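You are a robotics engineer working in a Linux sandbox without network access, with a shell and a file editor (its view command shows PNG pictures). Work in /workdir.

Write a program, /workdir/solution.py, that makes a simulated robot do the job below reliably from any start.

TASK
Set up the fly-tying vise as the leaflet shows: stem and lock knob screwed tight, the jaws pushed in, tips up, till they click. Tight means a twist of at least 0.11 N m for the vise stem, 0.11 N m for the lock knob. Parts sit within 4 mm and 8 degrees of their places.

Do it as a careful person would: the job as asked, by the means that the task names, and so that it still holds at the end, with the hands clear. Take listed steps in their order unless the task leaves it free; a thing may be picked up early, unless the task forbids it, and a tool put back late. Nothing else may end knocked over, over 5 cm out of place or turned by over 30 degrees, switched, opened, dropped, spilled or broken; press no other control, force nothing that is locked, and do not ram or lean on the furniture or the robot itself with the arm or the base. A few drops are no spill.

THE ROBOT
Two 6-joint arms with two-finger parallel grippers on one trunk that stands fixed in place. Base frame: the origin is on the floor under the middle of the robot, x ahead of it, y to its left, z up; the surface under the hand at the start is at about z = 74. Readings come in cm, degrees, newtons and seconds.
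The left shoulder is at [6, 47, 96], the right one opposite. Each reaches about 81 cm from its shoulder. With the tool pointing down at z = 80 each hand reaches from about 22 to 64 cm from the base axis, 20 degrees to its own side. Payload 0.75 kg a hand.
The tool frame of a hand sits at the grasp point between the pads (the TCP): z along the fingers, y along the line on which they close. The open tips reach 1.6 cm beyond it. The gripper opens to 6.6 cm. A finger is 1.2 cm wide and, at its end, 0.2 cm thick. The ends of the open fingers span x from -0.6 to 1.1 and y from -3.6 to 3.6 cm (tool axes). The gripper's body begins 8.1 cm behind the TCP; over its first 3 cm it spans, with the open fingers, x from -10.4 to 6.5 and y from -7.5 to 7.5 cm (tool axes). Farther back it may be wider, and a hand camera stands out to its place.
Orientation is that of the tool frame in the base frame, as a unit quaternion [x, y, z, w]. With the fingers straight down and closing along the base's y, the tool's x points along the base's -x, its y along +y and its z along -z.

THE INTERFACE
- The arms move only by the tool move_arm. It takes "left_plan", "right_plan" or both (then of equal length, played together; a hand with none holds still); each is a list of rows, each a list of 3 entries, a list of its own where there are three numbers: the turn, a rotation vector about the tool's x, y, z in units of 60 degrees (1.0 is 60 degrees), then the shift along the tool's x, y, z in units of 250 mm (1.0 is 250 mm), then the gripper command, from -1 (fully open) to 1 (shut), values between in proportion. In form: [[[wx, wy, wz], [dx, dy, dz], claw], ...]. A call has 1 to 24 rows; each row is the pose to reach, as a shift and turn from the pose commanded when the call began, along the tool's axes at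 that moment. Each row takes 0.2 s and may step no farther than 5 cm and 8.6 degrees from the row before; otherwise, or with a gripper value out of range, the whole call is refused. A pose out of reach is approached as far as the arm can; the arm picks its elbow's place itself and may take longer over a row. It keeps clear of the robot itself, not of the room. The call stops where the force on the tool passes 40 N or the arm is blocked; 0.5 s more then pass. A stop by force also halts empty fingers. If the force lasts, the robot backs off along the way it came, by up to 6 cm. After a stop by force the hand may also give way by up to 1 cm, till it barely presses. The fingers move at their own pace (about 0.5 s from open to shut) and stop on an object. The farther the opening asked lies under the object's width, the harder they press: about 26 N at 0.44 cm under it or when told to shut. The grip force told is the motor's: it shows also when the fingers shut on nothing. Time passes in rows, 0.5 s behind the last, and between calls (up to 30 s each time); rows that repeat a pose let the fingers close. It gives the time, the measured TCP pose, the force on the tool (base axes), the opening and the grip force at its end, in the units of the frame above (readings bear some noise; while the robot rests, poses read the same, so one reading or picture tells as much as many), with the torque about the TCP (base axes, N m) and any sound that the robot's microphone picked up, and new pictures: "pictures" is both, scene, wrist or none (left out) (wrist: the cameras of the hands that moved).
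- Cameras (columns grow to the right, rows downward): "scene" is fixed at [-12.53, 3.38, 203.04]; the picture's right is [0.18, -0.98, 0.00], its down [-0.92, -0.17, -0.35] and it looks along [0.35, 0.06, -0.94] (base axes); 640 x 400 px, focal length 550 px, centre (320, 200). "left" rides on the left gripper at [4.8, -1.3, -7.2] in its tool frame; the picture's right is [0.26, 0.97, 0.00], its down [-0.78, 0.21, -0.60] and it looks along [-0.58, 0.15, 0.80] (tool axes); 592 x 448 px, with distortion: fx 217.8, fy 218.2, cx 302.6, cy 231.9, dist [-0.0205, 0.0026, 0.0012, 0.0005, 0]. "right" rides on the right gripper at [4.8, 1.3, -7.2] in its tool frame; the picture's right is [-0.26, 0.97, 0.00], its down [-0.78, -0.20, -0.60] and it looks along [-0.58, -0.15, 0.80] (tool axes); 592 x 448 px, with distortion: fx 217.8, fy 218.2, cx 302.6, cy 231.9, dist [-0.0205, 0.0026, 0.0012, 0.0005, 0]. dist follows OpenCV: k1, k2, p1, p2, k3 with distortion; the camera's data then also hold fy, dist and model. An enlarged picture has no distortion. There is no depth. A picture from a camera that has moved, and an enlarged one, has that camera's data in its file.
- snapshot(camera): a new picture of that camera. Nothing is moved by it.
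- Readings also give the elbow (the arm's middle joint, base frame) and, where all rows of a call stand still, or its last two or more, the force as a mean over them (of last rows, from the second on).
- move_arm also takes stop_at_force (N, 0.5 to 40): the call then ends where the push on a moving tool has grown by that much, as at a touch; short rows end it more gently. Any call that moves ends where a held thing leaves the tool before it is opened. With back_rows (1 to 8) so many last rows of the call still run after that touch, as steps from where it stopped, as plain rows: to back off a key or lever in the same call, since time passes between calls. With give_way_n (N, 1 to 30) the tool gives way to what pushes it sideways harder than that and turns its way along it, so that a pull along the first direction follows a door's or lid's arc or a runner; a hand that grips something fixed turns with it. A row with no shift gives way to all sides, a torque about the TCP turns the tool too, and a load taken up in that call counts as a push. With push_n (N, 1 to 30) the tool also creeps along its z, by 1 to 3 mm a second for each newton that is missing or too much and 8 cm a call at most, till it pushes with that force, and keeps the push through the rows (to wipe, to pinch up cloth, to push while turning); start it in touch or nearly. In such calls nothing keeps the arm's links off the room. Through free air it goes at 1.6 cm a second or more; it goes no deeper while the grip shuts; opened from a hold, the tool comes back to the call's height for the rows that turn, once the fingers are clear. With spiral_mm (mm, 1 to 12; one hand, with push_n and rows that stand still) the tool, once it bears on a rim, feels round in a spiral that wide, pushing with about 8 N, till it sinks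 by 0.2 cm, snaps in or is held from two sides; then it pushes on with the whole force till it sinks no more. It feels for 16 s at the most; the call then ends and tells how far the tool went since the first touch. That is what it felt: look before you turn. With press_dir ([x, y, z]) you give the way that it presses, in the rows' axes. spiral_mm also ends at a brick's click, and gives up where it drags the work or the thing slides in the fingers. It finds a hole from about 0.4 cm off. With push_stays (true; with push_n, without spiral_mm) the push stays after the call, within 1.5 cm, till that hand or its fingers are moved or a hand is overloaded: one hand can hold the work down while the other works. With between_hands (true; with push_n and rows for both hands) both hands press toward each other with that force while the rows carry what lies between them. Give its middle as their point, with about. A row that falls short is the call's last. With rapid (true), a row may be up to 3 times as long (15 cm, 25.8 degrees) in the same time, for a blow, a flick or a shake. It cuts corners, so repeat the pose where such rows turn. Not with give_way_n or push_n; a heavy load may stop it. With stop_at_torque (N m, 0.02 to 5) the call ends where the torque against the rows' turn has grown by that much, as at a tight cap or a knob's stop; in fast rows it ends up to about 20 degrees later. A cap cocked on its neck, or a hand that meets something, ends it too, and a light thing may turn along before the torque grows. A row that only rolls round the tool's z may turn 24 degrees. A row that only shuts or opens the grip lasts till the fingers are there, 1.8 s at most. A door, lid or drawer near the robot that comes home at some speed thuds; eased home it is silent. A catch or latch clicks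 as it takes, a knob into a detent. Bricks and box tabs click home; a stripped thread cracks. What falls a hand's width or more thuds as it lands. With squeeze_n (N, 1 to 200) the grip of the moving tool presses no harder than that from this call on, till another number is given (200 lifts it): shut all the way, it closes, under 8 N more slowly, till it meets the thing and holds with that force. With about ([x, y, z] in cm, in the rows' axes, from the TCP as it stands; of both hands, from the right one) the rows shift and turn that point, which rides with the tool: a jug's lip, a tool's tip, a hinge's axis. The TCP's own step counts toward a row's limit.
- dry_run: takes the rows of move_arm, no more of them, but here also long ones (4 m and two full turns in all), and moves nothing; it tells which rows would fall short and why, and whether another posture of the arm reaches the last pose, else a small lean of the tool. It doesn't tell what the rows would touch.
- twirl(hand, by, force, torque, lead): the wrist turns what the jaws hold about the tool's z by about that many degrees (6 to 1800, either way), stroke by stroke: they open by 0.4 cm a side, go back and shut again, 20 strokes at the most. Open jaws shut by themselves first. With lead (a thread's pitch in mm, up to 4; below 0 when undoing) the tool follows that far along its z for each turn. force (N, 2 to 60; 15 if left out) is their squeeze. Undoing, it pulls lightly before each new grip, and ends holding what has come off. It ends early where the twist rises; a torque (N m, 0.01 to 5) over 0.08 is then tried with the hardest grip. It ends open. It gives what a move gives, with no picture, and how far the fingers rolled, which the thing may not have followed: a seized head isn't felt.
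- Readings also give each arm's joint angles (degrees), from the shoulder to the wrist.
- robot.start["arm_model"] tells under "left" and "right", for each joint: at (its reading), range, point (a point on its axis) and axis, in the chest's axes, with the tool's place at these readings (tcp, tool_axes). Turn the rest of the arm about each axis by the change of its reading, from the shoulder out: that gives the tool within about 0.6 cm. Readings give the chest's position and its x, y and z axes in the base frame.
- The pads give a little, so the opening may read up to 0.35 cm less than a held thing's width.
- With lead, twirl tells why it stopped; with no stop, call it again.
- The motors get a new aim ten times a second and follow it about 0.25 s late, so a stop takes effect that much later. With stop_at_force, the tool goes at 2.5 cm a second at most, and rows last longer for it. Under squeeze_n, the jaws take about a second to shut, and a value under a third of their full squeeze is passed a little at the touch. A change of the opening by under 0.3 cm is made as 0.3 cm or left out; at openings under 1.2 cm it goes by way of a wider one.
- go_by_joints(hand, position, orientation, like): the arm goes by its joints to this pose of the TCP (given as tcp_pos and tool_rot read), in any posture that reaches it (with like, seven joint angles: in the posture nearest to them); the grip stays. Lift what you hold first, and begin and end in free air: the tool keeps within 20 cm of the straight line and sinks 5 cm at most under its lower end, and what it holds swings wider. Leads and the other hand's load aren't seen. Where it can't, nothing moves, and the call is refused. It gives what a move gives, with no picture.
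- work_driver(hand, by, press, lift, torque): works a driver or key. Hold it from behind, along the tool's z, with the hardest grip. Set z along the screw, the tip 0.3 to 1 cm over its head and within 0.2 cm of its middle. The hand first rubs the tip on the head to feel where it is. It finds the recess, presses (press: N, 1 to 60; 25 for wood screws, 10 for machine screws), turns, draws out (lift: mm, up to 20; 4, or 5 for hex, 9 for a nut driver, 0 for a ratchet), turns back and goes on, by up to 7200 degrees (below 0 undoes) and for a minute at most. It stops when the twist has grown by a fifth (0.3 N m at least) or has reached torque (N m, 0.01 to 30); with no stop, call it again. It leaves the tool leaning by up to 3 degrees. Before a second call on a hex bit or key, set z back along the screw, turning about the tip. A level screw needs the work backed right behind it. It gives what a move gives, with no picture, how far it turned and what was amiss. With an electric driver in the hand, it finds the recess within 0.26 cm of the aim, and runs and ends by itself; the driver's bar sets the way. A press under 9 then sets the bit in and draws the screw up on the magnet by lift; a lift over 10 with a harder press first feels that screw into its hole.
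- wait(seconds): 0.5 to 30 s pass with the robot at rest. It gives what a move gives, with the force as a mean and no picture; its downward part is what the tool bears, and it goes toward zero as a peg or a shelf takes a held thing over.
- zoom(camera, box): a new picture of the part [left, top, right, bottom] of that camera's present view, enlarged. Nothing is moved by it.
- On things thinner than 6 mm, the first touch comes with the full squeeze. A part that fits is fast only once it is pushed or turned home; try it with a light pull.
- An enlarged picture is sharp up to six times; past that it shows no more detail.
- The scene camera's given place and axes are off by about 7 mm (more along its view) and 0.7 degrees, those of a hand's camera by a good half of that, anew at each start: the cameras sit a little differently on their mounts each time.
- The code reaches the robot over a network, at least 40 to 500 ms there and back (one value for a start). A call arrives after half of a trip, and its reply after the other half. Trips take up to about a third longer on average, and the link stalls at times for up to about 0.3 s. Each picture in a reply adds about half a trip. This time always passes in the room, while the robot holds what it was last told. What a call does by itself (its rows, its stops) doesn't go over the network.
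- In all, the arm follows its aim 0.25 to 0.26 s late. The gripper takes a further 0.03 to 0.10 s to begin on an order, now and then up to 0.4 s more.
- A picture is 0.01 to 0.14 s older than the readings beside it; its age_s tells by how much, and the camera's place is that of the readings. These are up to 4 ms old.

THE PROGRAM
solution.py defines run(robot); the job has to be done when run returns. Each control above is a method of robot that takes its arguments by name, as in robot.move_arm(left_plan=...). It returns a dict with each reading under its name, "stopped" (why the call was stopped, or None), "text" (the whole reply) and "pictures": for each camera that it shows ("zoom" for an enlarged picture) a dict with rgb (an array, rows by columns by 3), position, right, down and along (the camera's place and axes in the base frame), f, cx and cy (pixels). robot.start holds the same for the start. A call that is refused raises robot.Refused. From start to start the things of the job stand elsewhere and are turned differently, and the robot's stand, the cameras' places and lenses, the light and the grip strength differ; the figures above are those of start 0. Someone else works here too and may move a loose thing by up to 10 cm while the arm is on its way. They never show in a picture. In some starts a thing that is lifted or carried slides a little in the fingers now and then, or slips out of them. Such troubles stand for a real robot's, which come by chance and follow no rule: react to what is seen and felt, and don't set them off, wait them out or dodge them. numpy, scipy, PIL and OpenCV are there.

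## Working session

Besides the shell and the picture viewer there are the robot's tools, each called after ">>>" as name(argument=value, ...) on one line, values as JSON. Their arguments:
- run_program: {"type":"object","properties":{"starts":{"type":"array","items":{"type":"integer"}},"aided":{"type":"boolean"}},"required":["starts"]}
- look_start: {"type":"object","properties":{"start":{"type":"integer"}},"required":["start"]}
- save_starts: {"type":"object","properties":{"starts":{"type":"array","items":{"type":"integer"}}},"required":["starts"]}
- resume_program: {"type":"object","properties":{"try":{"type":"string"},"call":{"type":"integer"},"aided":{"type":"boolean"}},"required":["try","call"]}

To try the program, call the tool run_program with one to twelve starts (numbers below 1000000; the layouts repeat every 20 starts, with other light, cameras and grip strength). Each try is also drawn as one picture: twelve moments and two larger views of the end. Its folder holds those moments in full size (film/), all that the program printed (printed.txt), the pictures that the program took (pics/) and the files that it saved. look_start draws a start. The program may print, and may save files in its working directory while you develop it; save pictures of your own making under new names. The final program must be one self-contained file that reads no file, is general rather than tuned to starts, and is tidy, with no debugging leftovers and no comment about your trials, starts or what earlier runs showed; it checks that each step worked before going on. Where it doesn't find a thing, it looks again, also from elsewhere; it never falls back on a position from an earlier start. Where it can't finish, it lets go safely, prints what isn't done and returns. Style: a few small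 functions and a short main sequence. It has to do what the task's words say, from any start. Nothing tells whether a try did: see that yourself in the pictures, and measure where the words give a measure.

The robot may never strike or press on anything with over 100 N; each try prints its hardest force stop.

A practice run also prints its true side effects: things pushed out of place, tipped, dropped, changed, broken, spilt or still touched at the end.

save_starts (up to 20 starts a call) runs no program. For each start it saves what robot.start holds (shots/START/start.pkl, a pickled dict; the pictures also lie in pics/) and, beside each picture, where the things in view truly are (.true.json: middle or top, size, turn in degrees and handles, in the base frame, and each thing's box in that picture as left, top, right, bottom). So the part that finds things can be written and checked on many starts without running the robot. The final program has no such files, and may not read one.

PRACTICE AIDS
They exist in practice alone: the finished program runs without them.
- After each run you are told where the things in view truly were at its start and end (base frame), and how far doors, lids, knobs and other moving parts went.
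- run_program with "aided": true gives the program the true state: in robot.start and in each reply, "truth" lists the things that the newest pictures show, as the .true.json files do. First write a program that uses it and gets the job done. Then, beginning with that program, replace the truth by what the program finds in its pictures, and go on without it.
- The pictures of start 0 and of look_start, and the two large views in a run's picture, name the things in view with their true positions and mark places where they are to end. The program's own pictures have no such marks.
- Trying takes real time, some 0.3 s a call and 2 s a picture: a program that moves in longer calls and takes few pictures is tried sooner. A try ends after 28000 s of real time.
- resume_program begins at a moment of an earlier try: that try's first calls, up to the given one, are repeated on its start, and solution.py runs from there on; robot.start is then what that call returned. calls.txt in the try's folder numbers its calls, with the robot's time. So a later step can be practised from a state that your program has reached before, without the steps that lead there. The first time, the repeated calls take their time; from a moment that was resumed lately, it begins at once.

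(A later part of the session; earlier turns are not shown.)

```bash
cd /workdir; cat src/job.py
```

```text
# ---------------------------------------------------------------- looking about

OUTLOOKS = {"left": [(38, 15), (53, 15), (55, 38), (39, 42)], "right": [(38, -18), (52, -15), (51, 4), (37, 0)]}


def nearer(arms, spot):
    return min(arms, key=lambda arm: norm(spot - shoulder(arm.side)))


def survey(arms, wanted, outlooks=None):
    """Photographs the table from above, from new places each time, until the wanted things are found."""
    world = arms[0].world
    rounds = [{side: np.add(spots, by) for side, spots in OUTLOOKS.items()} for by in ((0, 0), (-5, 6), (-4, -13))]
    for spots in [outlooks] * bool(outlooks) + rounds:
        pictures = []
        for arm in arms:
            for spot in spots.get(arm.side, ()):
                arm.other.travel(PARKED)
                if arm.face(np.r_[spot, TABLE_HEIGHT], 36):
                    pictures.append(arm.wide_picture())
                    world.keep(pictures[-1], f"view {len(pictures)}")
        if world.knows("pedestal"):
            arms[0].travel(PARKED)
            watch(arms[1], apply(world.pose("pedestal"), 12 * Z), 32)
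            pictures.append(arms[1].wide_picture())
        take_stock(world, pictures, wanted[-1] if world.knows("pedestal") else None)
        if all(map(world.knows, wanted)):
            return
    raise Trouble("not found: " + ", ".join(name for name in wanted if not world.knows(name)))


def watch(arm, spot, distance=24, tilts=(70, 60, 80, 50, 40, 20)):
    """Has the free hand look at a spot from the side, across the other camera's line of sight."""
    world = arm.world
    sight = unit(spot - world.pose(arm.other.side + " camera")[:3, 3])
    ring, azimuths = spot + circle(1.6, 0, sides=6), heading(spot - shoulder(arm.side)) + np.arange(-60, 61, 15)
    others = world.obstacles([arm.side, "stem", "table"]).values()

    def dislike(eye):
        blockers = [(frame(-eye[:3]) @ pose, solids) for pose, solids in others]
        covered = hidden(np.vstack([spot, ring]) - eye[:3], blockers)
        return 1.5 * (unit(spot - eye[:3]) @ sight) ** 2 + 1.5 * covered[0] + covered[1:].mean()

    return arm.face(spot, distance, tilts, azimuths, dislike)


def read_square(arm):
    """Looks closely at the stem's square to learn how it is turned."""
    world = arm.world
    top = apply(world.pose("stem"), 15.8 * Z)
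    arm.other.park()
    watch(arm, top, 19, (50, 40, 60, 30, 15))
    arm.look("stem", at=top, margin=3)
    trials = [(0.45, world)]
    for yaw in range(-45, 45, 15):
        trial = world.fork()
        trial.value["stem"] = world.value["stem"] @ turn(Z, yaw)
        trial.loosen("stem", doubt(0.02, 0, 0.02, 6), own_axes=True)
        trials.append((trial.fit(arm.latest, "stem") or 1, trial))
    log('square', [(round(float(m), 2), round(wrap(heading(t.pose('stem')[:3, 0]), 90))) for m, t in trials], truth('stem'))  #dev
    world.__dict__ = min(trials, key=lambda trial: trial[0])[1].__dict__


def place_of(world, name, short=0.0):
    """Where a part is to be set, or that far short of it, turned about its axis no more than it has to be."""
    goal, pose = seat(world, name) @ frame(-PLACES[name][1] * short), world.pose(name)
    yaw = heading((inv(goal) @ aligning(pose[:3, 2], goal[:3, 2]) @ pose)[:3, 0])
    return goal @ turn(Z, yaw - wrap(yaw, PERIODS.get(name, 360)))


def miss(world, name):
    """How far a part is off its place, along and about the axes of that place, in cm and degrees."""
    return offset(np.eye(4), inv(place_of(world, name)) @ world.pose(name)) * np.repeat([1, 180 / np.pi], 3)


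def sunk(world, name):
    """How deep a part is in its seat, or minus one if it is beside it."""
    (_, way, run), off = PLACES[name], miss(world, name)[:3]
    return off @ way + run if norm(np.cross(off, way)) < 0.3 + 0.03 * run else -1


# ---------------------------------------------------------------- taking and laying down

def approach(arm, name, grasp):
    """Brings the open hand round a part, looking on the way."""
    world = arm.world
    arm.other.park()
    arm.open_for(handle_at(name, grasp).width)
    arm.travel(world.pose(name) @ grasp @ shift(z=-7))
    for back in 3, 0:
        if not arm.look(name) and not (world.parent[name] == "pedestal" and arm.look("pedestal")):
            raise Trouble("the " + name + " is not where it was")
        buried = world.pose("table")[2, 3] - apply(world.pose(name), CORNERS[name])[:, 2].min()
        world.value[name] = shift(z=max(buried - 0.1, 0)) @ world.value[name]
        if arm.clearance(arm.joints_for(world.pose(name) @ grasp)[None]) < -0.5:
            raise Trouble("there is no room for the hand at the " + name)
        arm.slide(world.pose(name) @ grasp @ shift(z=-back))
    arm.settle(world.pose(name) @ grasp, 0.25)


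def grip(arm, name, grasp):
    """Brings the hand round a part and shuts it."""
    approach(arm, name, grasp)
    arm.set_gap(0)
    arm.rest()
    log('grip', name, arm.gap, (inv(arm.pose) @ arm.world.pose(name))[:3, 3])  #dev
    if not arm.holds():
        raise Trouble("the grip on the " + name + " missed")


def centre_in_hand(arm, name, handle):
    """Takes it that a part which has just been gripped lies squarely between the fingers."""
    pose = inv(arm.pose) @ arm.world.pose(name)
    held = pose @ handle.pose
    across = held[:3, :3] @ (held[1, :3] * (Y if handle.flat else X + Y))
    pose = frame(held[:3, 3] * (X + Z)) @ aligning(across, Y) @ frame(-held[:3, 3]) @ pose
    spread = np.r_[0.15, 0.07, 0.15, np.radians([1.2, 3, 1.2])]
    arm.world.put(name, arm.pose @ pose, spread, arm.side, (arm.pose @ held)[:3, 3])


def take(arms, name, goals):
    """Grips a part with the hand that can best bring it to one of the goals. Gives that arm, or None."""
    world = arms[0].world
    ends = [world.pose(name) @ flip for flip in [np.eye(4), shift(z=6.5) @ UPSIDE_DOWN][:1 + (name == "sleeve")]]
    plans = [(*choose(arm, name, pose, *goals), arm, pose) for arm in arms for pose in ends]
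    cost, grasp, _, arm, pose = min(plans, key=lambda plan: plan[0])
    if grasp is None:
        return None
    log('plan', name, arm.side, '%.2f' % cost, grasp[:3, 3], 'tilt %.0f' % (angle(-grasp[:3, 2], Z) * np.sign(-grasp[2, 0])))  #dev
    if pose is not ends[0]:
        world.put(name, pose, doubt(0.4, 3), world.parent[name])
    grip(arm, name, grasp)
    centre_in_hand(arm, name, handle_at(name, grasp))
    return arm


def find_in_hand(arm, name):
    """Looks how a part lies in the hand. Unless it is clearly where it was, both cameras seek where it has slid to."""
    world, held = arm.world, arm.world.value[name]
    if not arm.holds():
        raise Trouble("the " + name + " has slipped out")
    if not arm.look(name) or distance(held, world.value[name]) > 0.7 or (world.fork().fit(arm.latest, name) or 1) > 0.33:
        middle = apply(world.pose(name), CORNERS[name].mean(0))
        watch(arm.other, middle, 28)
        arm.other.look(at=middle, margin=5 + SIZES[name] / 2)
        discover(world, [arm.wide_picture(), arm.other.latest], name, [trials_in_hand], 0.05)


def fetch(arms, name):
    """Takes up a part for the vise; if no hand can bring it there at once, it is first laid down more handily."""
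    world = arms[0].world
    if name == "stem":
        read_square(nearer(arms, world.pose(name)[:3, 3]))
    arm = direct = take(arms, name, goals_for(world, name))
    if not direct:
        places = spare_places(arms, name)
        arm = take(arms, name, places)
    if not arm:
        raise Trouble("there is no way to take the " + name)
    arm.slide(shift(z=3) @ arm.pose)
    arm.look(name)
    if not direct:
        lay_aside(arm, name, places)


def hand_for(arm, name, goal):
    """The tool pose that brings a held part to a goal."""
    return goal @ inv(arm.world.value[name])


def let_go(arm, name, parent, spread):
    world = arm.world
    world.attach(name, parent)
    arm.open_for(arm.width)
    arm.rest()
    world.loosen(name, spread)
    arm.slide(arm.pose @ shift(z=-6))


def lay_aside(arm, name, places):
    """Lays a held part down in one of some spare places."""
    for lift in 0, 0.5, 1.2, 2.5:
        goal = choose(arm, name, None, shift(z=lift) @ places[0], *places[1:])[2]
        if goal is not None:
            break
    else:
        raise Trouble("there is no place to lay the " + name + " down")
    log('aside', name, err(np.eye(4), goal))  #dev
    arm.other.travel(PARKED)
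    arm.travel(hand_for(arm, name, shift(z=3) @ goal))
    arm.look(name)
    arm.slide(hand_for(arm, name, shift(z=-0.3) @ goal), 4)
    let_go(arm, name, "table", doubt(0.2, 4, 0.2 + lift / 2, 4))
    if not arm.look(name):
        raise Trouble("the " + name + " has rolled away")


def draw_near(arm):
    """Slides the pedestal towards the arm if the hand could not stand upright over the top of the stem."""
    world, start = arm.world, arm.world.pose("pedestal")
    out = (start[:3, 3] - shoulder(arm.side)) * [1, 1, 0]
    if norm(out) < FARTHEST:
        return
    pull = unit(out) * (FARTHEST - 0.7) - out
    grasp = choose(arm, "pedestal", start, *between(start, frame(pull) @ start))[1]
    if grasp is None:
        raise Trouble("the pedestal is out of reach")
    grip(arm, "pedestal", grasp)
    begin = aim = arm.pose
    for _ in range(3):
        left = (pull - offset(begin, arm.pose)[:3]) * [1, 1, 0]
        if norm(left) > 0.4:
            arm.slide(frame(left) @ aim, 4, aim)
            aim = frame(left) @ aim
    arm.slide(arm.pose, 4, aim)
    moved = offset(begin, arm.pose)[:3] * [1, 1, 0]
    arm.open_for(arm.width)
    arm.rest()
    world.put("pedestal", frame(moved) @ world.pose("pedestal"), doubt(0.3, 0, 0, 8))
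    arm.slide(arm.pose @ shift(z=-7))
    if not arm.look("pedestal"):
        raise Trouble("the pedestal is not where it was drawn")
    log('pulled', pull, moved, true_rel())  #dev


# ---------------------------------------------------------------- setting parts on the vise

def inspect(arm, name):
    """Both cameras look closely at where a held part meets the vise. Gives which of the two were seen."""
    world = arm.world
    for looker in arm, arm.other:
        world.loosen(looker.side, doubt(0.08, 0.1))
    world.loosen(name, doubt(0.04, 0.3))
    world.loosen("pedestal", doubt(0.08, 0, 0, 0.5))
    return set.union(*[looker.look(name, MATES[name], at=world.pose(name)[:3, 3], margin=4) for looker in (arm, arm.other)])


def mate(arm, name):
    """Pecks with a held part at the mouth of its seat until it has gone in."""
    world, (trim, cast), (_, way, run) = arm.world, np.zeros((2, 3)), PLACES[name]
    level = int(way[2] == 0)
    enough = 0.25 if level else min(0.6 * run, 0.45)

    def goal(depth, lift=0.0):
        aside = frame(place_of(world, name)[:3, :3] @ (trim + cast) + lift * Z)
        return hand_for(arm, name, aside @ place_of(world, name, run - depth))

    def push(depths, lifts, shakes, newtons):
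        forces = np.outer(newtons * (0.5 if level else 1), place_of(world, name)[:3, :3] @ way)
        arm.creep(list(map(goal, depths, lifts)), shakes, forces)
        inspect(arm, name)
        log('peck', name, miss(world, name), 'sunk %.2f' % sunk(world, name), 'trim', trim, LAST[arm.side + '_contact_force'], true_rel(name))  #dev
        return sunk(world, name)

    for pecks in range(8):
        arm.slide(goal(-0.9), 5)
        if name not in inspect(arm, name):
            raise Trouble("the " + name + " is not seen in the hand")
        log('backed', name, miss(world, name), arm.force)  #dev
        if pecks and sunk(world, name) > (-0.1 if name in THREADS else enough):
            # It no longer comes away, so it has caught in its seat.
            return arm.ease()
        arm.settle(goal(-0.9), 0.6)
        depth = push(np.minimum(np.arange(14) * 0.15 - 1, 0.25), np.zeros(14),
                     np.r_[np.linspace(2.6, 0.7, 6), 0, [1.2] * 6, 0], np.clip(np.arange(14) * 1.5 - 12, 0, 4))
        if -0.5 < depth < enough:
            lifts = level * np.array([1, 2, 3, 2, 1, 0, -1, -2, -1, 0, 0]) * 0.12 * -np.sign(miss(world, name)[2])
            depth = push([0.3] * 11, lifts, [2] * 10 + [0], np.linspace(4, 7, 11))
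        if depth > enough:
            return
        # If it was seen to be right over the mouth and still stayed out, the sight is doubted and the aim cast about.
        off = miss(world, name)[:3] * (way == 0) - cast
        trim -= 0.35 * np.clip(off, -0.6, 0.6)
        cast = 0.3 * np.roll([np.cos(2.4 * pecks), np.sin(2.4 * pecks), 0], level) * (pecks > 1 and norm(off) < 0.25)
        world.loosen(name, 0.5 * STRAYS["hand"] * cast.any())
    raise Trouble("the " + name + " does not go in")


def wiggle(arm, name, goal):
    """Frees a part that has caught on a shoulder of the stem, by turning it to and fro under a light push."""
    arm.creep([arm.pose] * 2, np.zeros(2))
    inspect(arm, name)
    here = shift(z=(arm.world.pose(name) - goal)[2, 3]) @ goal
    yaws = np.r_[0, 0, 3, 6, 2, -2, -6, -3, 2, 5, 0, -4, 0, 0]
    arm.creep([hand_for(arm, name, here @ turn(Z, yaw)) for yaw in yaws], np.r_[np.full(13, 2.2), 0],
              np.outer(np.minimum(np.arange(14), 6), -Z))
    log('wiggle', name, miss(arm.world, name), arm.force, true_rel(name))  #dev


def guide(arm, name, goal):
    """Takes a held part down the stem to a goal, slowly past the shoulders, with a slight shake."""
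    world, catches = arm.world, 0
    while catches < 4:
        start, stride = world.pose(name), 0.9 if sunk(world, name) < 3.6 else 7
        drop = (start - goal)[2, 3]
        end = shift(z=max(drop - stride, 0)) @ goal
        shares = np.r_[np.linspace(0, 1, min(int(distance(start, end) / 0.4) + 3, 22)), 1, 1]
        arm.creep([hand_for(arm, name, nudge(start, s * offset(start, end))) for s in shares],
                  np.r_[np.full(len(shares) - 1, 1.2), 0])
        log('guide', name, miss(world, name), arm.force)  #dev
        if drop < stride:
            return
        if (start - world.pose(name))[2, 3] < 0.3 * stride:
            catches += 1
            wiggle(arm, name, goal)
    raise Trouble("the " + name + " catches on the stem")


def amiss(world, name, slack=1.0):
    off = miss(world, name)
    return off[2] > 0.3 * slack or abs(off[5]) > SWIVELS.get(name, 6) * slack


def lay(arm, name, short=0.0):
    """Takes a part down the stem to its place, or that far short of it, sets it right by sight and lets go."""
    world = arm.world
    guide(arm, name, place_of(world, name, short or -0.3))
    watch(arm.other, place_of(world, name, short + 1)[:3, 3])
    for _ in range(0 if short else 4):
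        off = miss(world, name)
        world.put(name, place_of(world, name, off[2]) @ turn(Z, off[5]), doubt(0.03, 1, 0.15, 2), "pedestal")
        world.loosen("pedestal", doubt(0.1, 0, 0, 1))
        for looker in arm.other, arm:
            looker.look(name, "pedestal")
        world.attach(name, arm.side)
        log('lay', name, miss(world, name), LAST[arm.side + '_contact_force'], true_rel(name))  #dev
< truncated lines 327-359 >
...ev
    poses = {holder: holder.pose, arm: arm.pose}

    def press(newtons, jolt=1.1):
        push = arm.bearable(newtons * inward, 6.3 + 0.075 * newtons)
        against = holder.bearable(-push * (1.1 if norm(push) > newtons - 1 else jolt), 6.5)
        holder.creep([poses[holder]] * 3, np.zeros(3), against - np.clip(2 * newtons, 6, 11) * Z)
        arm.creep([poses[arm]] * 5, [1.5] * 4 + [0], push)
        log('press', newtons, push, arm.force, '|', against, holder.force, '|', err(poses[arm], arm.pose), err(poses[holder], holder.pose), true_rel('jaws'))  #dev

    for newtons, jolt in zip([4, 8, 11, *range(13, 28)], itertools.cycle([0.7, 1.3])):
        press(newtons, jolt)
        if "jaws" in world.fastened:
            break
    # The fingers open while they still push a little, so as not to draw the jaws out again.
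    for newtons in range(newtons - 3, 0, -3):
        if arm.force @ inward < -4:
            press(newtons)
    arm.open_for(arm.width)
    holder.creep([poses[holder]] * 4, np.zeros(4), -6 * Z)
    let_go(holder, "sleeve", "pedestal", doubt(0.02, 0.5, 0.1, 4))
    let_go(arm, "jaws", "pedestal", doubt(0.2, 2))
    world.loosen("pedestal", doubt(0.3, 0, 0, 3))
    # Pushing at the jaws can undo the stem. Turning the knob once more will bring both threads up tight.
    world.fastened.discard("knob")
    if "jaws" not in world.fastened:
        raise Trouble("the jaws do not click")


def carry(arm, name):
    """Brings a held part before its seat, and anew if it has slid. Gives how far short of its place the hand gets."""
    world, (_, way, run) = arm.world, PLACES[name]
    for _ in range(4):
        held, goal = world.value[name], choose(arm, name, None, *goals_for(world, name))[2]
        if goal is None:
            break
        short = round(-way @ (inv(seat(world, name)) @ goal)[:3, 3], 1)
        arm.other.park()
        arm.travel(hand_for(arm, name, goal @ frame(way * (short - run - 2.5))))
        find_in_hand(arm, name)
        if name == "stem":
            read_square(arm.other)
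        if distance(held, world.value[name]) < 1.5:
            return short
    raise Trouble("the " + name + " lies badly in the hand")


def set_in(arm, name):
    """Carries a held part to the vise and sets it on."""
    world, short, names = arm.world, carry(arm, name), dict.fromkeys([name, MATES[name], "pedestal"])
    watch(arm.other, place_of(world, name, PLACES[name][2] + 0.4)[:3, 3])
    if not {name, MATES[name]} <= arm.other.look(*names) | arm.look(*names):
        raise Trouble(f"the {name} and the {MATES[name]} are not both seen")
    mate(arm, name)
    checkpoint([arm, arm.other][::-HANDED[arm.side]], name + '_in')  #dev
    if name in THREADS:
        world.turned[name] = 0
        arm.rest()
        arm.slide(arm.pose)
        let_go(arm, name, "pedestal", doubt(0.05, 1, 0.1, 4))
    elif name == "jaws":
        click(arm)
    else:
        lay(arm, name, short)


# ---------------------------------------------------------------- screwing

# For each threaded part: the heights of the hand and of the tight part over the table, its width, lead and travel,
# and the number of small steps by which it is turned on once it resists.
THREADS = {"stem": (19.0, 1.8, 0.8, 0.125, 0.5, 5), "knob": (20.85, 18.55, 2.38, 0.1, 0.6, 12)}
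FARTHEST = 55.2


def straddle(arm, name):
    """Brings the open hand down over a threaded part that sits in its place. Gives the pose to turn it in."""
    world, (height, _, width, *_), guide_part = arm.world, THREADS[name], "head" if name == "knob" else name

    def spot(below=0):
        return apply(world.pose(guide_part), (height - below - world.value[guide_part][2, 3]) * Z)

    def grasp():
        options = spun(frame(spot()) @ pointing(heading(world.pose(guide_part)[:3, 0]), 0), range(0, 360, 90))
        return options[np.abs(arm.joints_for(options)[:, 5]).argmin()]

    arm.travel(PARKED)
    if name == "stem" and world.turned[name]:
        read_square(arm.other)
    watch(arm.other, spot(1))
    if name not in arm.other.look(*dict.fromkeys([name, guide_part]), at=spot(1), margin=3):
        raise Trouble("the " + name + " has not stayed in its seat")
    arm.other.park()
    arm.open_for(width)
    arm.travel(grasp() @ shift(z=-3.5))
    for back in 2, 0:
        arm.look(guide_part, "pedestal", at=spot(2), margin=5)
        arm.settle(grasp() @ shift(z=-back))
    log('straddle', err(grasp(), arm.pose), miss(world, name), true_rel(name))  #dev
    return grasp()


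def square_yaw(arm):
    """How far the square that the hand is tightening has yet to turn to face along the pedestal."""
    return wrap(heading((inv(arm.world.pose("pedestal")) @ arm.pose)[:3, 1]) + 3, 90)


def regrip(arm, grasp, squeeze):
    """Lets go of a threaded part, turns the hand back by whole quarters, and grips again."""
    arm.open_for(arm.width)
    arm.relax()
    arm.roll(-((HANDED[arm.side] * arm.aim[5] + 125) // 90 * 90))
    arm.settle(grasp @ turn(Z, heading((inv(grasp) @ arm.pose)[:3, 0])), 0.25)
    arm.relax()
    arm.set_gap(0, squeeze)


def turn_on(arm, name, grasp, degrees):
    """Turns a gripped part as far as asked or as the wrist allows, and gives the twist felt.

    The grasp is kept over the part by where the shut fingers have drawn the hand before and after the turn."""
    def recentre():
        grasp[:3, 3] = apply(arm.pose, np.clip((inv(arm.pose) @ grasp)[:3, 3], [-0.25, 0, -9], [0.25, 0, 9]))

    if not -0.35 < arm.gap - arm.width < 0.25:
        raise Trouble("the grip on the " + name + " has slipped")
    recentre()
    degrees = min(degrees, 165 - HANDED[arm.side] * arm.aim[5])
    arm.world.turned[name] += degrees
    twist = arm.roll(degrees)
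    recentre()
    log('turn %.0f twist %.2f lag %.1f gap %.2f z %.2f' % (arm.world.turned[name], twist, (arm.aim - arm.joints)[5], arm.gap, arm.pose[2, 3]), grasp[:3, 3], (inv(arm.pose) @ grasp)[:1, 3], truth(name), truth('pedestal'))  #dev
    return twist


def run_down(arm, name, grasp):
    """Spins a part down its thread in a light grip, which slips if the part comes tight early."""
    world, (*_, lead, travel, _) = arm.world, THREADS[name]
    if name == "stem" and not world.turned[name]:
        arm.set_gap(0)
        if arm.roll(-6) > -0.11:
            # The thread has yet to catch, so the square can still be set to end up facing along the pedestal.
            arm.roll(-((18 - square_yaw(arm)) % 90))
        turn_on(arm, name, grasp, 45)
    with contextlib.suppress(Trouble):
        while (free := 360 * travel / lead - 70 - world.turned[name]) > 10:
            regrip(arm, grasp, 9)
            turn_on(arm, name, grasp, free)


def tighten(arm, name, grasp):
    """Turns a part home, in the end with a firm grip and in short steps, until the twist is well over what is asked."""
    arm.relax()
    idle, twists = np.median([arm.roll(degrees) for degrees in (-30, 10, 10, 10)][1:]), np.zeros(1)
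    log('idle %.2f' % idle)  #dev
    run_down(arm, name, grasp)
    for steps in range(170):
        if not steps or HANDED[arm.side] * arm.aim[5] > 150:
            regrip(arm, grasp, 200)
        stride = 2.5 if steps < 3 else 14 if twists[-1] < 0.07 else 4
        twists = np.r_[twists, turn_on(arm, name, grasp, stride) - idle]
        behind = square_yaw(arm) if name == "stem" else heading(arm.world.value["stem"][:3, 0])
        wanted = 0.17 + 0.012 * np.clip(behind - 6, 0, 4)
        if twists[-2:].mean() > wanted or twists[-1] > wanted + 0.05 or twists[-THREADS[name][-1]:].min() > 0.1:
            arm.open_for(arm.width)
            return arm.rest()
    raise Trouble("the " + name + " does not come tight")


def screw(arm, name):
    """Screws a part tight. If it came tight early, it has to be seen to be down."""
    world, (height, home, _, lead, travel, *_) = arm.world, THREADS[name]
    tighten(arm, name, straddle(arm, name))
    early = world.turned[name] < 330 * travel / lead
    pose = world.pose("pedestal") @ shift(z=home) @ turn(Z, square_yaw(arm))
    log('hand yaw %.1f' % square_yaw(arm))  #dev
    world.put(name, pose, doubt(0.02, 0.1, 0.3 if early else 0.03, 4), "pedestal")
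    if name == "knob":
        world.value["stem"] = turn(Z, -DRAG) @ world.value["stem"]
        for part in ["head"] + ["jaws"] * ("jaws" in world.fastened):
            world.put(part, seat(world, part), doubt(0.03, 0.3, 0.05, 4), "pedestal")
    world.loosen("pedestal", doubt(0.3, 0, 0, 3))
    arm.slide(shift(z=3) @ arm.pose)
    arm.look("pedestal", "stem")
    arm.travel(PARKED)
    top = apply(world.pose("pedestal"), (height - 1) * Z)
    watch(arm.other, top)
    arm.other.look("pedestal", "stem")
    seen = arm.other.look(name, at=top, margin=3)
    log('tight', name, early, seen, rel(world, name), true_rel(*dict.fromkeys([name, 'stem', 'jaws', 'dish', 'cradle'])))  #dev
    if not early or seen and world.value[name][2, 3] < home + 0.3:
        world.fastened.add(name)


# ---------------------------------------------------------------- the job

def free_hands(arms, name, keep=False):
    """Backs both hands away. A held part is let go of safely, unless it is off the vise and may be kept."""
    world = arms[0].world
    for arm in arms:
        arm.ease()
    for arm in sorted(arms, key=lambda arm: world.parent.get(name) == arm.side):
        if world.parent.get(name) != arm.side or not arm.holds():
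            if arm.clearance(arm.joints[None]) < 2.5:
                arm.set_gap(max(arm.gap + 0.8, arm.width + SPREAD))
                arm.slide(arm.pose @ shift(z=-5))
        elif sunk(world, name) > 0.3:
            let_go(arm, name, "pedestal", STRAYS["pedestal"])
        else:
            arm.slide(frame(world.pose("pedestal")[:3, :3] @ PLACES[name][1] * -2) @ arm.pose)
            find_in_hand(arm, name)
            if keep:
                return True
            lay_aside(arm, name, spare_places(arms, name))
    return False


def examine(arms, *names):
    """Looks from above and aslant, if need be from several places, how parts sit on the vise. Tells whether all do."""
    world = arms[0].world
    for (above, aslant), spot in (arms, [3, -3, 12]), (arms[::-1], [2, 0, 12]), (arms, [-2, 3, 12]):
        middle = apply(world.pose("pedestal"), spot)
        aslant.park()
        above.face(middle, 31)
        watch(aslant, middle, 31, (42, 50, 34, 60))
        world.loosen("pedestal", doubt(0.2, 0, 0, 2))
        seen = ["pedestal" in arm.look("pedestal", "stem", at=middle, margin=13) for arm in arms]
        if any(seen) and all([discover(world, [arm.latest for arm in arms], name, [trials_on_vise]) for name in names]):
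            return True
    return False


def recover(arms, name, keep):
    """After some trouble, frees the hands and finds out anew where the part and the things round it are."""
    world, outlooks = arms[0].world, None
    if free_hands(arms, name, keep):
        return
    if world.knows(name) and world.knows(HOSTS[name]) and world.parent[name] != "table" and norm(miss(world, name)[:2]) < 4:
        world.attach(name, "pedestal")
        if name in world.fastened or examine(arms, name):
            return
    if world.knows(name):
        spot = world.pose(name)[:3, 3]
        outlooks = {nearer(arms, spot).side: [spot[:2] + [0, 5], spot[:2] - [0, 5]]}
    world.parent.pop(name, None)
    survey(arms, ["pedestal", name], outlooks)


def advance(arms, name):
    """Takes the next step for a part, by where it is now. Tells whether it is done."""
    world, where = arms[0].world, arms[0].world.parent[name]
    if where == "pedestal" and (name in world.fastened or name not in (*THREADS, "jaws") and not amiss(world, name)):
        return True
    if where == "table":
        if name == "stem":
            draw_near(arms[0])
        fetch(arms, name)
    elif where in HANDED:
        set_in(arms[where == "right"], name)
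    elif name in THREADS:
        screw(arms[0], name)
    else:
        arm = take(arms, name, between(world.pose(name), place_of(world, name)))
        if not arm:
            raise Trouble("the " + name + " cannot be reached to set it right")
        if name == "jaws":
            click(arm)
        else:
            lay(arm, name)
    return False


def install(arms, name):
    """Works on a part until it is done, and goes on after troubles."""
    world, troubles = arms[0].world, []
    world.placed.discard(name)
    for _ in range(30):
        try:
            if troubles[-1:] == [True] or not all(map(world.knows, ("pedestal", name))):
                recover(arms, name, keep=sum(troubles) % 2)
            troubles.append(False)
            checkpoint(arms, '%s_%d' % (name, len(troubles)))  #dev
            if advance(arms, name):
                if name == "head":
                    world.put(name, seat(world, name) @ turn(Z, miss(world, name)[5]), doubt(0.03, 0.3, 0.05, 2), "pedestal")
                return world.placed.add(name)
        except Trouble as trouble:
            log('TROUBLE', trouble); print('TROUBLE', trouble)  #dev
            troubles.append(True)
            if sum(troubles) > 8:
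                raise
    raise Trouble("the " + name + " keeps ending up amiss")


def review(arms):
    """Looks whether the parts that turn freely on the stem still point the right way, and sets them right."""
    world, given_up = arms[0].world, []
    for _ in range(5):
        try:
            seen = examine(arms, *SWIVELS)
        except Trouble as trouble:
            log('TROUBLE', trouble); print('TROUBLE', trouble)  #dev
            free_hands(arms, "cradle")
            continue
        log('review', seen, [miss(arms[0].world, name) for name in SWIVELS], true_rel(*SWIVELS))  #dev
        wrong = [name for name in SWIVELS if world.knows(name) and amiss(world, name)] + list({"jaws"} - world.fastened)
        if seen and not wrong:
            return
        if seen and set(wrong) <= set(given_up):
            break
        for name in sorted(set(wrong) - set(given_up)):
            try:
                install(arms, name)
            except Trouble:
                given_up.append(name)
                free_hands(arms, name)
    raise Trouble("the dish and the cradle are not seen to point the right way")


def run(robot):
    world = World()
    arms = [Arm(robot, world, side) for side in HANDED]
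    arms[0].other, arms[1].other = arms[::-1]
    with contextlib.suppress(Trouble):
        survey(arms, list(RESTS))
    to_do = [*PLACES, "knob"]
    try:
        while to_do:
            install(arms, to_do[0])
            to_do.pop(0)
        review(arms)
    except Trouble as trouble:
        print(f"Stopped: {trouble}. Not done: {', '.join(dict.fromkeys(to_do)) or 'setting the dish and the cradle straight'}.")
        with contextlib.suppress(Trouble):
            free_hands(arms, (to_do or ["cradle"])[0])
    for arm in arms:
        with contextlib.suppress(Trouble):
            arm.park()
    log('END', true_rel(*PLACES))  #dev
```

```bash
cd /workdir; cat src/arm.py
```

```text
# ---------------------------------------------------------------- moving and looking

PLAY, SAG = np.array([0.3, 0.72, 0.48, 0.22, 0.15, 0.22]), np.array([0, 1.3, 0.9, 0, 0, 0])
STIFFNESS, SIDEWAYS = np.array([1.3, 3.5, 4.0, 0.8, 1.4, 0.5]), np.array([True, False, False, True, False, True])
PARKED, OPEN, SPREAD, BUMP = np.array([10.0, -25, 110, 0, 85, 10]), 6.6, 1.6, 16


def read_pose(reply, side):
    return frame(reply[side + "_tcp_pos"], Rotation.from_quat(reply[side + "_tool_rot"]).as_matrix())


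def camera_pose(data):
    return frame(data["position"], Rotation.from_matrix(np.c_[data["right"], data["down"], data["along"]]).as_matrix())


def pointing(azimuth, tilt):
    """The tool turned down and then tilted towards an azimuth, with its camera on the lower side."""
    return turn(Z, azimuth) @ turn(Y, 180 - tilt)


def densified(path, step):
    pieces = [np.linspace(a, b, int(np.abs(b - a).max() / step) + 2)[1:] for a, b in zip(path, path[1:])]
    return np.vstack([path[0], *pieces])


def strides(poses):
    """The distances and angles from each pose to the next."""
    turns = Rotation.from_matrix(poses[:, :3, :3])
    return norm(np.diff(poses[:, :3, 3], axis=0), axis=1), np.degrees((turns[:-1].inv() * turns[1:]).magnitude())


def room_among(things, side, poses, points, most):
    """How near a hand's forearm and some points that ride on it come to the things, and the thin things to its body."""
    axes = [apply(pose, np.linspace(0 * Z, FOREARM * Z, 11)) for pose in forearm(side, joint_angles(side, np.array(poses)))]
    most = clearance(np.vstack(axes), things.values(), most + 4) - 4
    most = clearance(np.vstack([apply(pose, points) for pose in poses]), things.values(), most)
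    for pose, solids in [things[thin] for thin in ("stem", "cradle") if thin in things]:
        most = clearance(apply(pose, cloud(solids)), [(hand, HAND_BODY) for hand in poses], most + 0.4) - 0.4
    return most


class Arm:
    """One arm. Poses given to it are true ones: its errors, sag and friction are made up for."""

    def __init__(self, robot, world, side):
        self.robot, self.world, self.side, self.lens = robot, world, side, robot.start["pictures"][side]
        self.mount = inv(read_pose(robot.start, side)) @ camera_pose(self.lens)
        self.lag, self.claw, self.width, self.wood, self.other, self.latest = np.zeros(6), -1.0, 0, None, None, None
        world.add_hand(side, self.mount)
        self.read(robot.start)
        self.aim = self.command_for(self.joints, self.lag)

    @property
    def pose(self):
        return self.world.pose(self.side)

    def read(self, reply):
        joints = np.delete(reply[self.side + "_joint angles"], 2)
        self.joints = sharpened(self.side, joints, read_pose(reply, self.side))
        self.gap, self.force = reply[self.side + "_finger_gap"], np.array(reply[self.side + "_contact_force"])
        self.world.hand_read(self.side, self.joints, self.gap)

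    def command_for(self, joints, lag):
        return joints + lag - SAG * leverage(self.side, joints)

    def joints_for(self, poses):
        true = joint_angles(self.side, poses)
        return true - self.world.joint_errors(self.side, true - self.world.joint_errors(self.side, true))

    def rows(self, commands):
        steps = inv(hand_pose(self.side, self.aim)) @ hand_pose(self.side, commands)
        turns = Rotation.from_matrix(steps[:, :3, :3]).as_rotvec(degrees=True)
        return [[(t / 60).tolist(), (s / 25).tolist(), self.claw] for t, s in zip(turns, steps[:, :3, 3])]

    def play(self, commands, turn_limit=8, **options):
        """Sends joint commands, one a row. A first step that is too long for a row is halved."""
        if np.any(np.ravel(strides(hand_pose(self.side, np.array([self.aim, commands[0]])))) > [4.7, turn_limit]):
            self.play((self.aim + commands[:1]) / 2)
        try:
            reply = self.robot.move_arm(**{self.side + "_plan": self.rows(commands)}, pictures="none", **options)
        except self.robot.Refused as refusal:
            raise Trouble(f"a move was refused: {refusal}") from None
        self.read(reply)
        self.world.hear(reply["text"])
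        self.aim = np.copy(self.joints if reply["stopped"] or "out of reach" in reply["text"] else commands[-1])
        if reply["stopped"]:
            raise Trouble(f"the {self.side} arm was stopped: {reply['stopped']}")
        return reply

    def rest(self):
        """Takes it that the hand hangs free, so that what it is off its command is friction and sag alone."""
        self.lag = np.clip((self.aim - self.command_for(self.joints, 0) + self.lag) / 2, -PLAY, PLAY)
        self.aim = self.command_for(self.joints, self.lag)

    def leads(self, path):
        """How far the command has to lead each joint along a path to overcome its friction."""
        lags = [self.lag]
        for move in np.diff(path, axis=0):
            lags.append(np.clip(lags[-1] + 8 * move, -PLAY, PLAY))
        self.lag = lags[-1]
        return np.array(lags)

    def commands(self, path, speed):
        """Joint commands along a path, one a row."""
        path = densified(path, 0.2)
        commands = densified(np.vstack([self.aim, self.command_for(path, self.leads(path))]), 0.3)
        cm, degrees = strides(hand_pose(self.side, commands))
        effort = np.cumsum(np.maximum(cm / (speed / 5), degrees / min(7.5, speed)))
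        return commands[1:][np.searchsorted(effort, np.linspace(0, effort[-1], int(effort[-1]) + 2)[1:])]

    def follow(self, path, speed=21, touching=False):
        commands = self.commands(path, speed)
        for part in np.array_split(commands, len(commands) // 24 + 1):
            self.play(part)
        if not touching:
            self.rest()

    def straight(self, start, goal):
        """The postures along a straight line near the present pose."""
        twist = offset(start, goal)
        shares = np.linspace(0, 1, int(norm(twist * np.repeat([1, 20], 3))) + 2)
        return self.joints_for(np.array([nudge(start, s * twist - self.world.value[self.side]) for s in shares]))

    def slide(self, goal, speed=8, start=None):
        """Moves straight to a pose. With a start, the hand is in touch and its command goes on from there."""
        path = self.straight(self.pose if start is None else start, goal)
        if np.abs(np.diff(path, axis=0)).max() > 40:
            raise Trouble("the wrist is at the end of its travel")
        return self.follow(path, speed, touching=start is not None)

    def lean(self, forces):
        """How far the commands have to lead the soft joints for the hand to push with these forces."""
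        here, *others = neighbours(self.side, self.joints)
        return np.dot(forces, np.transpose([(other - here)[:3, 3] for other in others])) / np.radians(10) / STIFFNESS

    def creep(self, poses, shakes, forces=0 * Z):
        """Goes through near poses, one a row, while a shake frees the joints that set the hand sideways of friction."""
        path = self.joints_for(np.array([nudge(pose, -self.world.value[self.side]) for pose in poses]))
        lags = self.leads(np.vstack([self.joints, path]))[1:]
        onward = np.clip(12 * np.diff(path, axis=0, prepend=path[:1]), -1, 1)
        lags[:, SIDEWAYS] = (PLAY * (onward + (shakes * np.resize([1, -1], len(path)))[:, None]))[:, SIDEWAYS]
        self.lag = lags[-1]
        return self.play(self.command_for(path, lags) + self.lean(forces))

    def settle(self, goal, within=0.15):
        """Brings the free hand to a near pose as exactly as it can."""
        for tries in range(7):
            miss = distance(self.pose, goal)
            if norm(self.force) > BUMP:
                return self.ease()
            if miss > 1.2:
                self.slide(goal)
            elif miss > within + 0.04 * tries:
                self.creep([goal] * 7, np.r_[np.linspace(2.6, 0.7, 6), 0])
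                self.rest()

    def roll(self, degrees):
        """Turns the hand about its own axis by the last joint alone. Gives the twist then felt about the upright."""
        turns = np.linspace(0, degrees, int(abs(degrees) / 23) + 2)[1:]
        return self.play(self.aim + np.outer(turns, np.eye(6)[5] * HANDED[self.side]), 24)[self.side + "_wrist_torque"][2]

    def relax(self):
        """Sets the command midway in the joints' friction, so that the hand stays put when it is jolted."""
        self.lag = np.zeros(6)
        self.play(self.command_for(self.joints, self.lag)[None])

    def bearable(self, force, reach):
        """A force cut down so that the command leads the hand by no more than reach; else it would count as blocked."""
        here, ahead = hand_pose(self.side, self.joints + np.outer([0, 1], self.lean(force)))[:, :3, 3]
        return force * reach / max(norm(ahead - here), reach)

    def ease(self):
        """Gives way until the hand no longer pushes on anything."""
        self.play(self.aim[None])
        for _ in range(8):
            if norm(self.force) > 7:
                self.play((self.aim + self.lean(4 * unit(self.force)))[None])
        self.rest()

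    def set_gap(self, gap, squeeze=200):
        self.claw = float(np.clip(1 - 2 * gap / OPEN, -1, 1))
        self.play(self.aim[None], squeeze_n=squeeze)

    def open_for(self, width):
        self.width = width
        self.set_gap(width + SPREAD)

    def holds(self):
        return -0.55 < self.gap - self.width < 0.3

    def clearance(self, path, most=3.0):
        """How near the hand, its load and the forearm come to anything along a path of postures."""
        world, load = self.world, self.world.riders(self.side)
        points = np.vstack([hand_cloud(round(self.gap, 1))]
                           + [apply(inv(self.pose) @ world.pose(name), cloud(SHAPES[name])) for name in load])
        poses = hand_pose(self.side, path + world.joint_errors(self.side, path))
        return room_among(world.obstacles([self.side, *load]), self.side, poses, points, most)

    def travel(self, pose_or_joints, detour=True):
        """Goes through free air by the joints, backing off, lifting and drawing in the arm as far as is needed."""
        goal = pose_or_joints if pose_or_joints.ndim == 1 else self.joints_for(pose_or_joints)
        if np.abs(self.joints - goal).max() < 1.5:
            return
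        wanted, routes = min(2.5, self.clearance(np.array([self.joints, goal])) - 0.3), []
        retreats = self.joints_for(self.pose @ np.array([shift(z=-back) for back in (4, 8, 13)]))
        starts = [self.joints] + [j for j in retreats if strain(j) < np.inf and np.abs(j - self.joints).max() < 60]
        lifts = (0, 0), (6, 0), (12, 0), (14, 10), (22, 5), (30, 20), (42, 20), (55, 35)
        for start, (lift, fold) in itertools.product(starts, lifts):
            ups = np.clip([start, goal] + np.array([0, -lift, fold, 0, 0, 0]), LOWEST - 3, HIGHEST + 3)
            path = np.array([self.joints, start, *ups, goal])
            routes.append((self.clearance(densified(path, 2.5)), path))
            if routes[-1][0] >= wanted:
                break
        room, path = max(routes, key=lambda route: route[0])
        if room < min(wanted, 0):
            if not detour or goal is PARKED:
                raise Trouble("there is no free way for the " + self.side + " arm")
            self.travel(PARKED)
            return self.travel(goal, False)
        for _ in range(3):
            self.follow(path)
            path = np.array([self.joints, goal])
            if np.abs(path[0] - goal).max() < 1.5:
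                break
            if norm(self.force) > BUMP:
                raise Trouble("the " + self.side + " arm has run into something")

    def park(self):
        if not self.world.riders(self.side):
            self.travel(PARKED)

    def face(self, target, distance, tilts=(0, 15, 30, 45), azimuths=range(-90, 91, 15), dislike=None):
        """Points the camera at a spot from a handy direction. Tells whether there was one."""
        ways = list(itertools.product(tilts, azimuths))
        poses = np.array([frame(target) @ pointing(a, t) @ shift(1, 0, 7 - distance) for t, a in ways])
        joints = self.joints_for(poses)
        cost = strain(joints) + np.abs(joints - self.joints).max(1) / 300 + [tilts.index(t) / 6 for t, _ in ways]
        cost += [dislike(pose @ self.mount[:, 3]) for pose in poses] if dislike else 0
        for k in np.argsort(cost)[:min(25, np.isfinite(cost).sum())]:
            if self.clearance(joints[k][None]) > 2.5:
                self.travel(joints[k])
                return True
        return False

    def picture(self, points):
        """A picture enlarged to just take in the points."""
        lens, seen = self.lens, apply(inv(self.world.pose(self.side + " camera")), points)
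        size = np.array(lens["rgb"].shape[1::-1])
        pixels = np.clip([lens["cx"], lens["cy"]] + lens["f"] * seen[:, :2] / np.maximum(seen[:, 2:], 1), 0, size)
        half = size / 2 * np.clip((np.ptp(pixels, axis=0) / size).max(), 0.18, 1)
        middle = np.clip((pixels.min(0) + pixels.max(0)) / 2, half, size - half)
        box = np.r_[middle - half, middle + half].round().astype(int).tolist()
        data = self.robot.zoom(camera=self.side, box=box)["pictures"]["zoom"]
        self.joints = sharpened(self.side, self.joints, camera_pose(data) @ inv(self.mount))
        self.world.hand_read(self.side, self.joints, self.gap)
        first = self.wood is None
        self.wood = wood_colour(data["rgb"]) if first else self.wood
        self.latest = Picture(self.side, data, self.wood)
        if first:
            self.world.fit(self.latest, self.side)
        return self.latest

    def wide_picture(self):
        return self.picture(apply(self.pose, block((-1.5, 6), (-5, 5), (0, 1.6))))

    def look(self, *names, at=None, margin=1.5):
        """Takes a picture of some things, or of a spot, and fits what shows. Gives those of the things that fitted."""
        world = self.world
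        spots = np.vstack([apply(world.pose(name), CORNERS[name]) for name in names]) if at is None else at[None]
        picture = self.picture((spots[:, None] + margin * np.vstack([np.eye(3), -np.eye(3)])).reshape(-1, 3))
        fitted = {name for k, name in enumerate(names) if world.track(picture, name, names[:k])}
        for other in RESTS if at is None else ():
            if world.knows(other) and other not in (*names, "leaflet"):
                world.fit(picture, other, 0.3)
        return fitted
```

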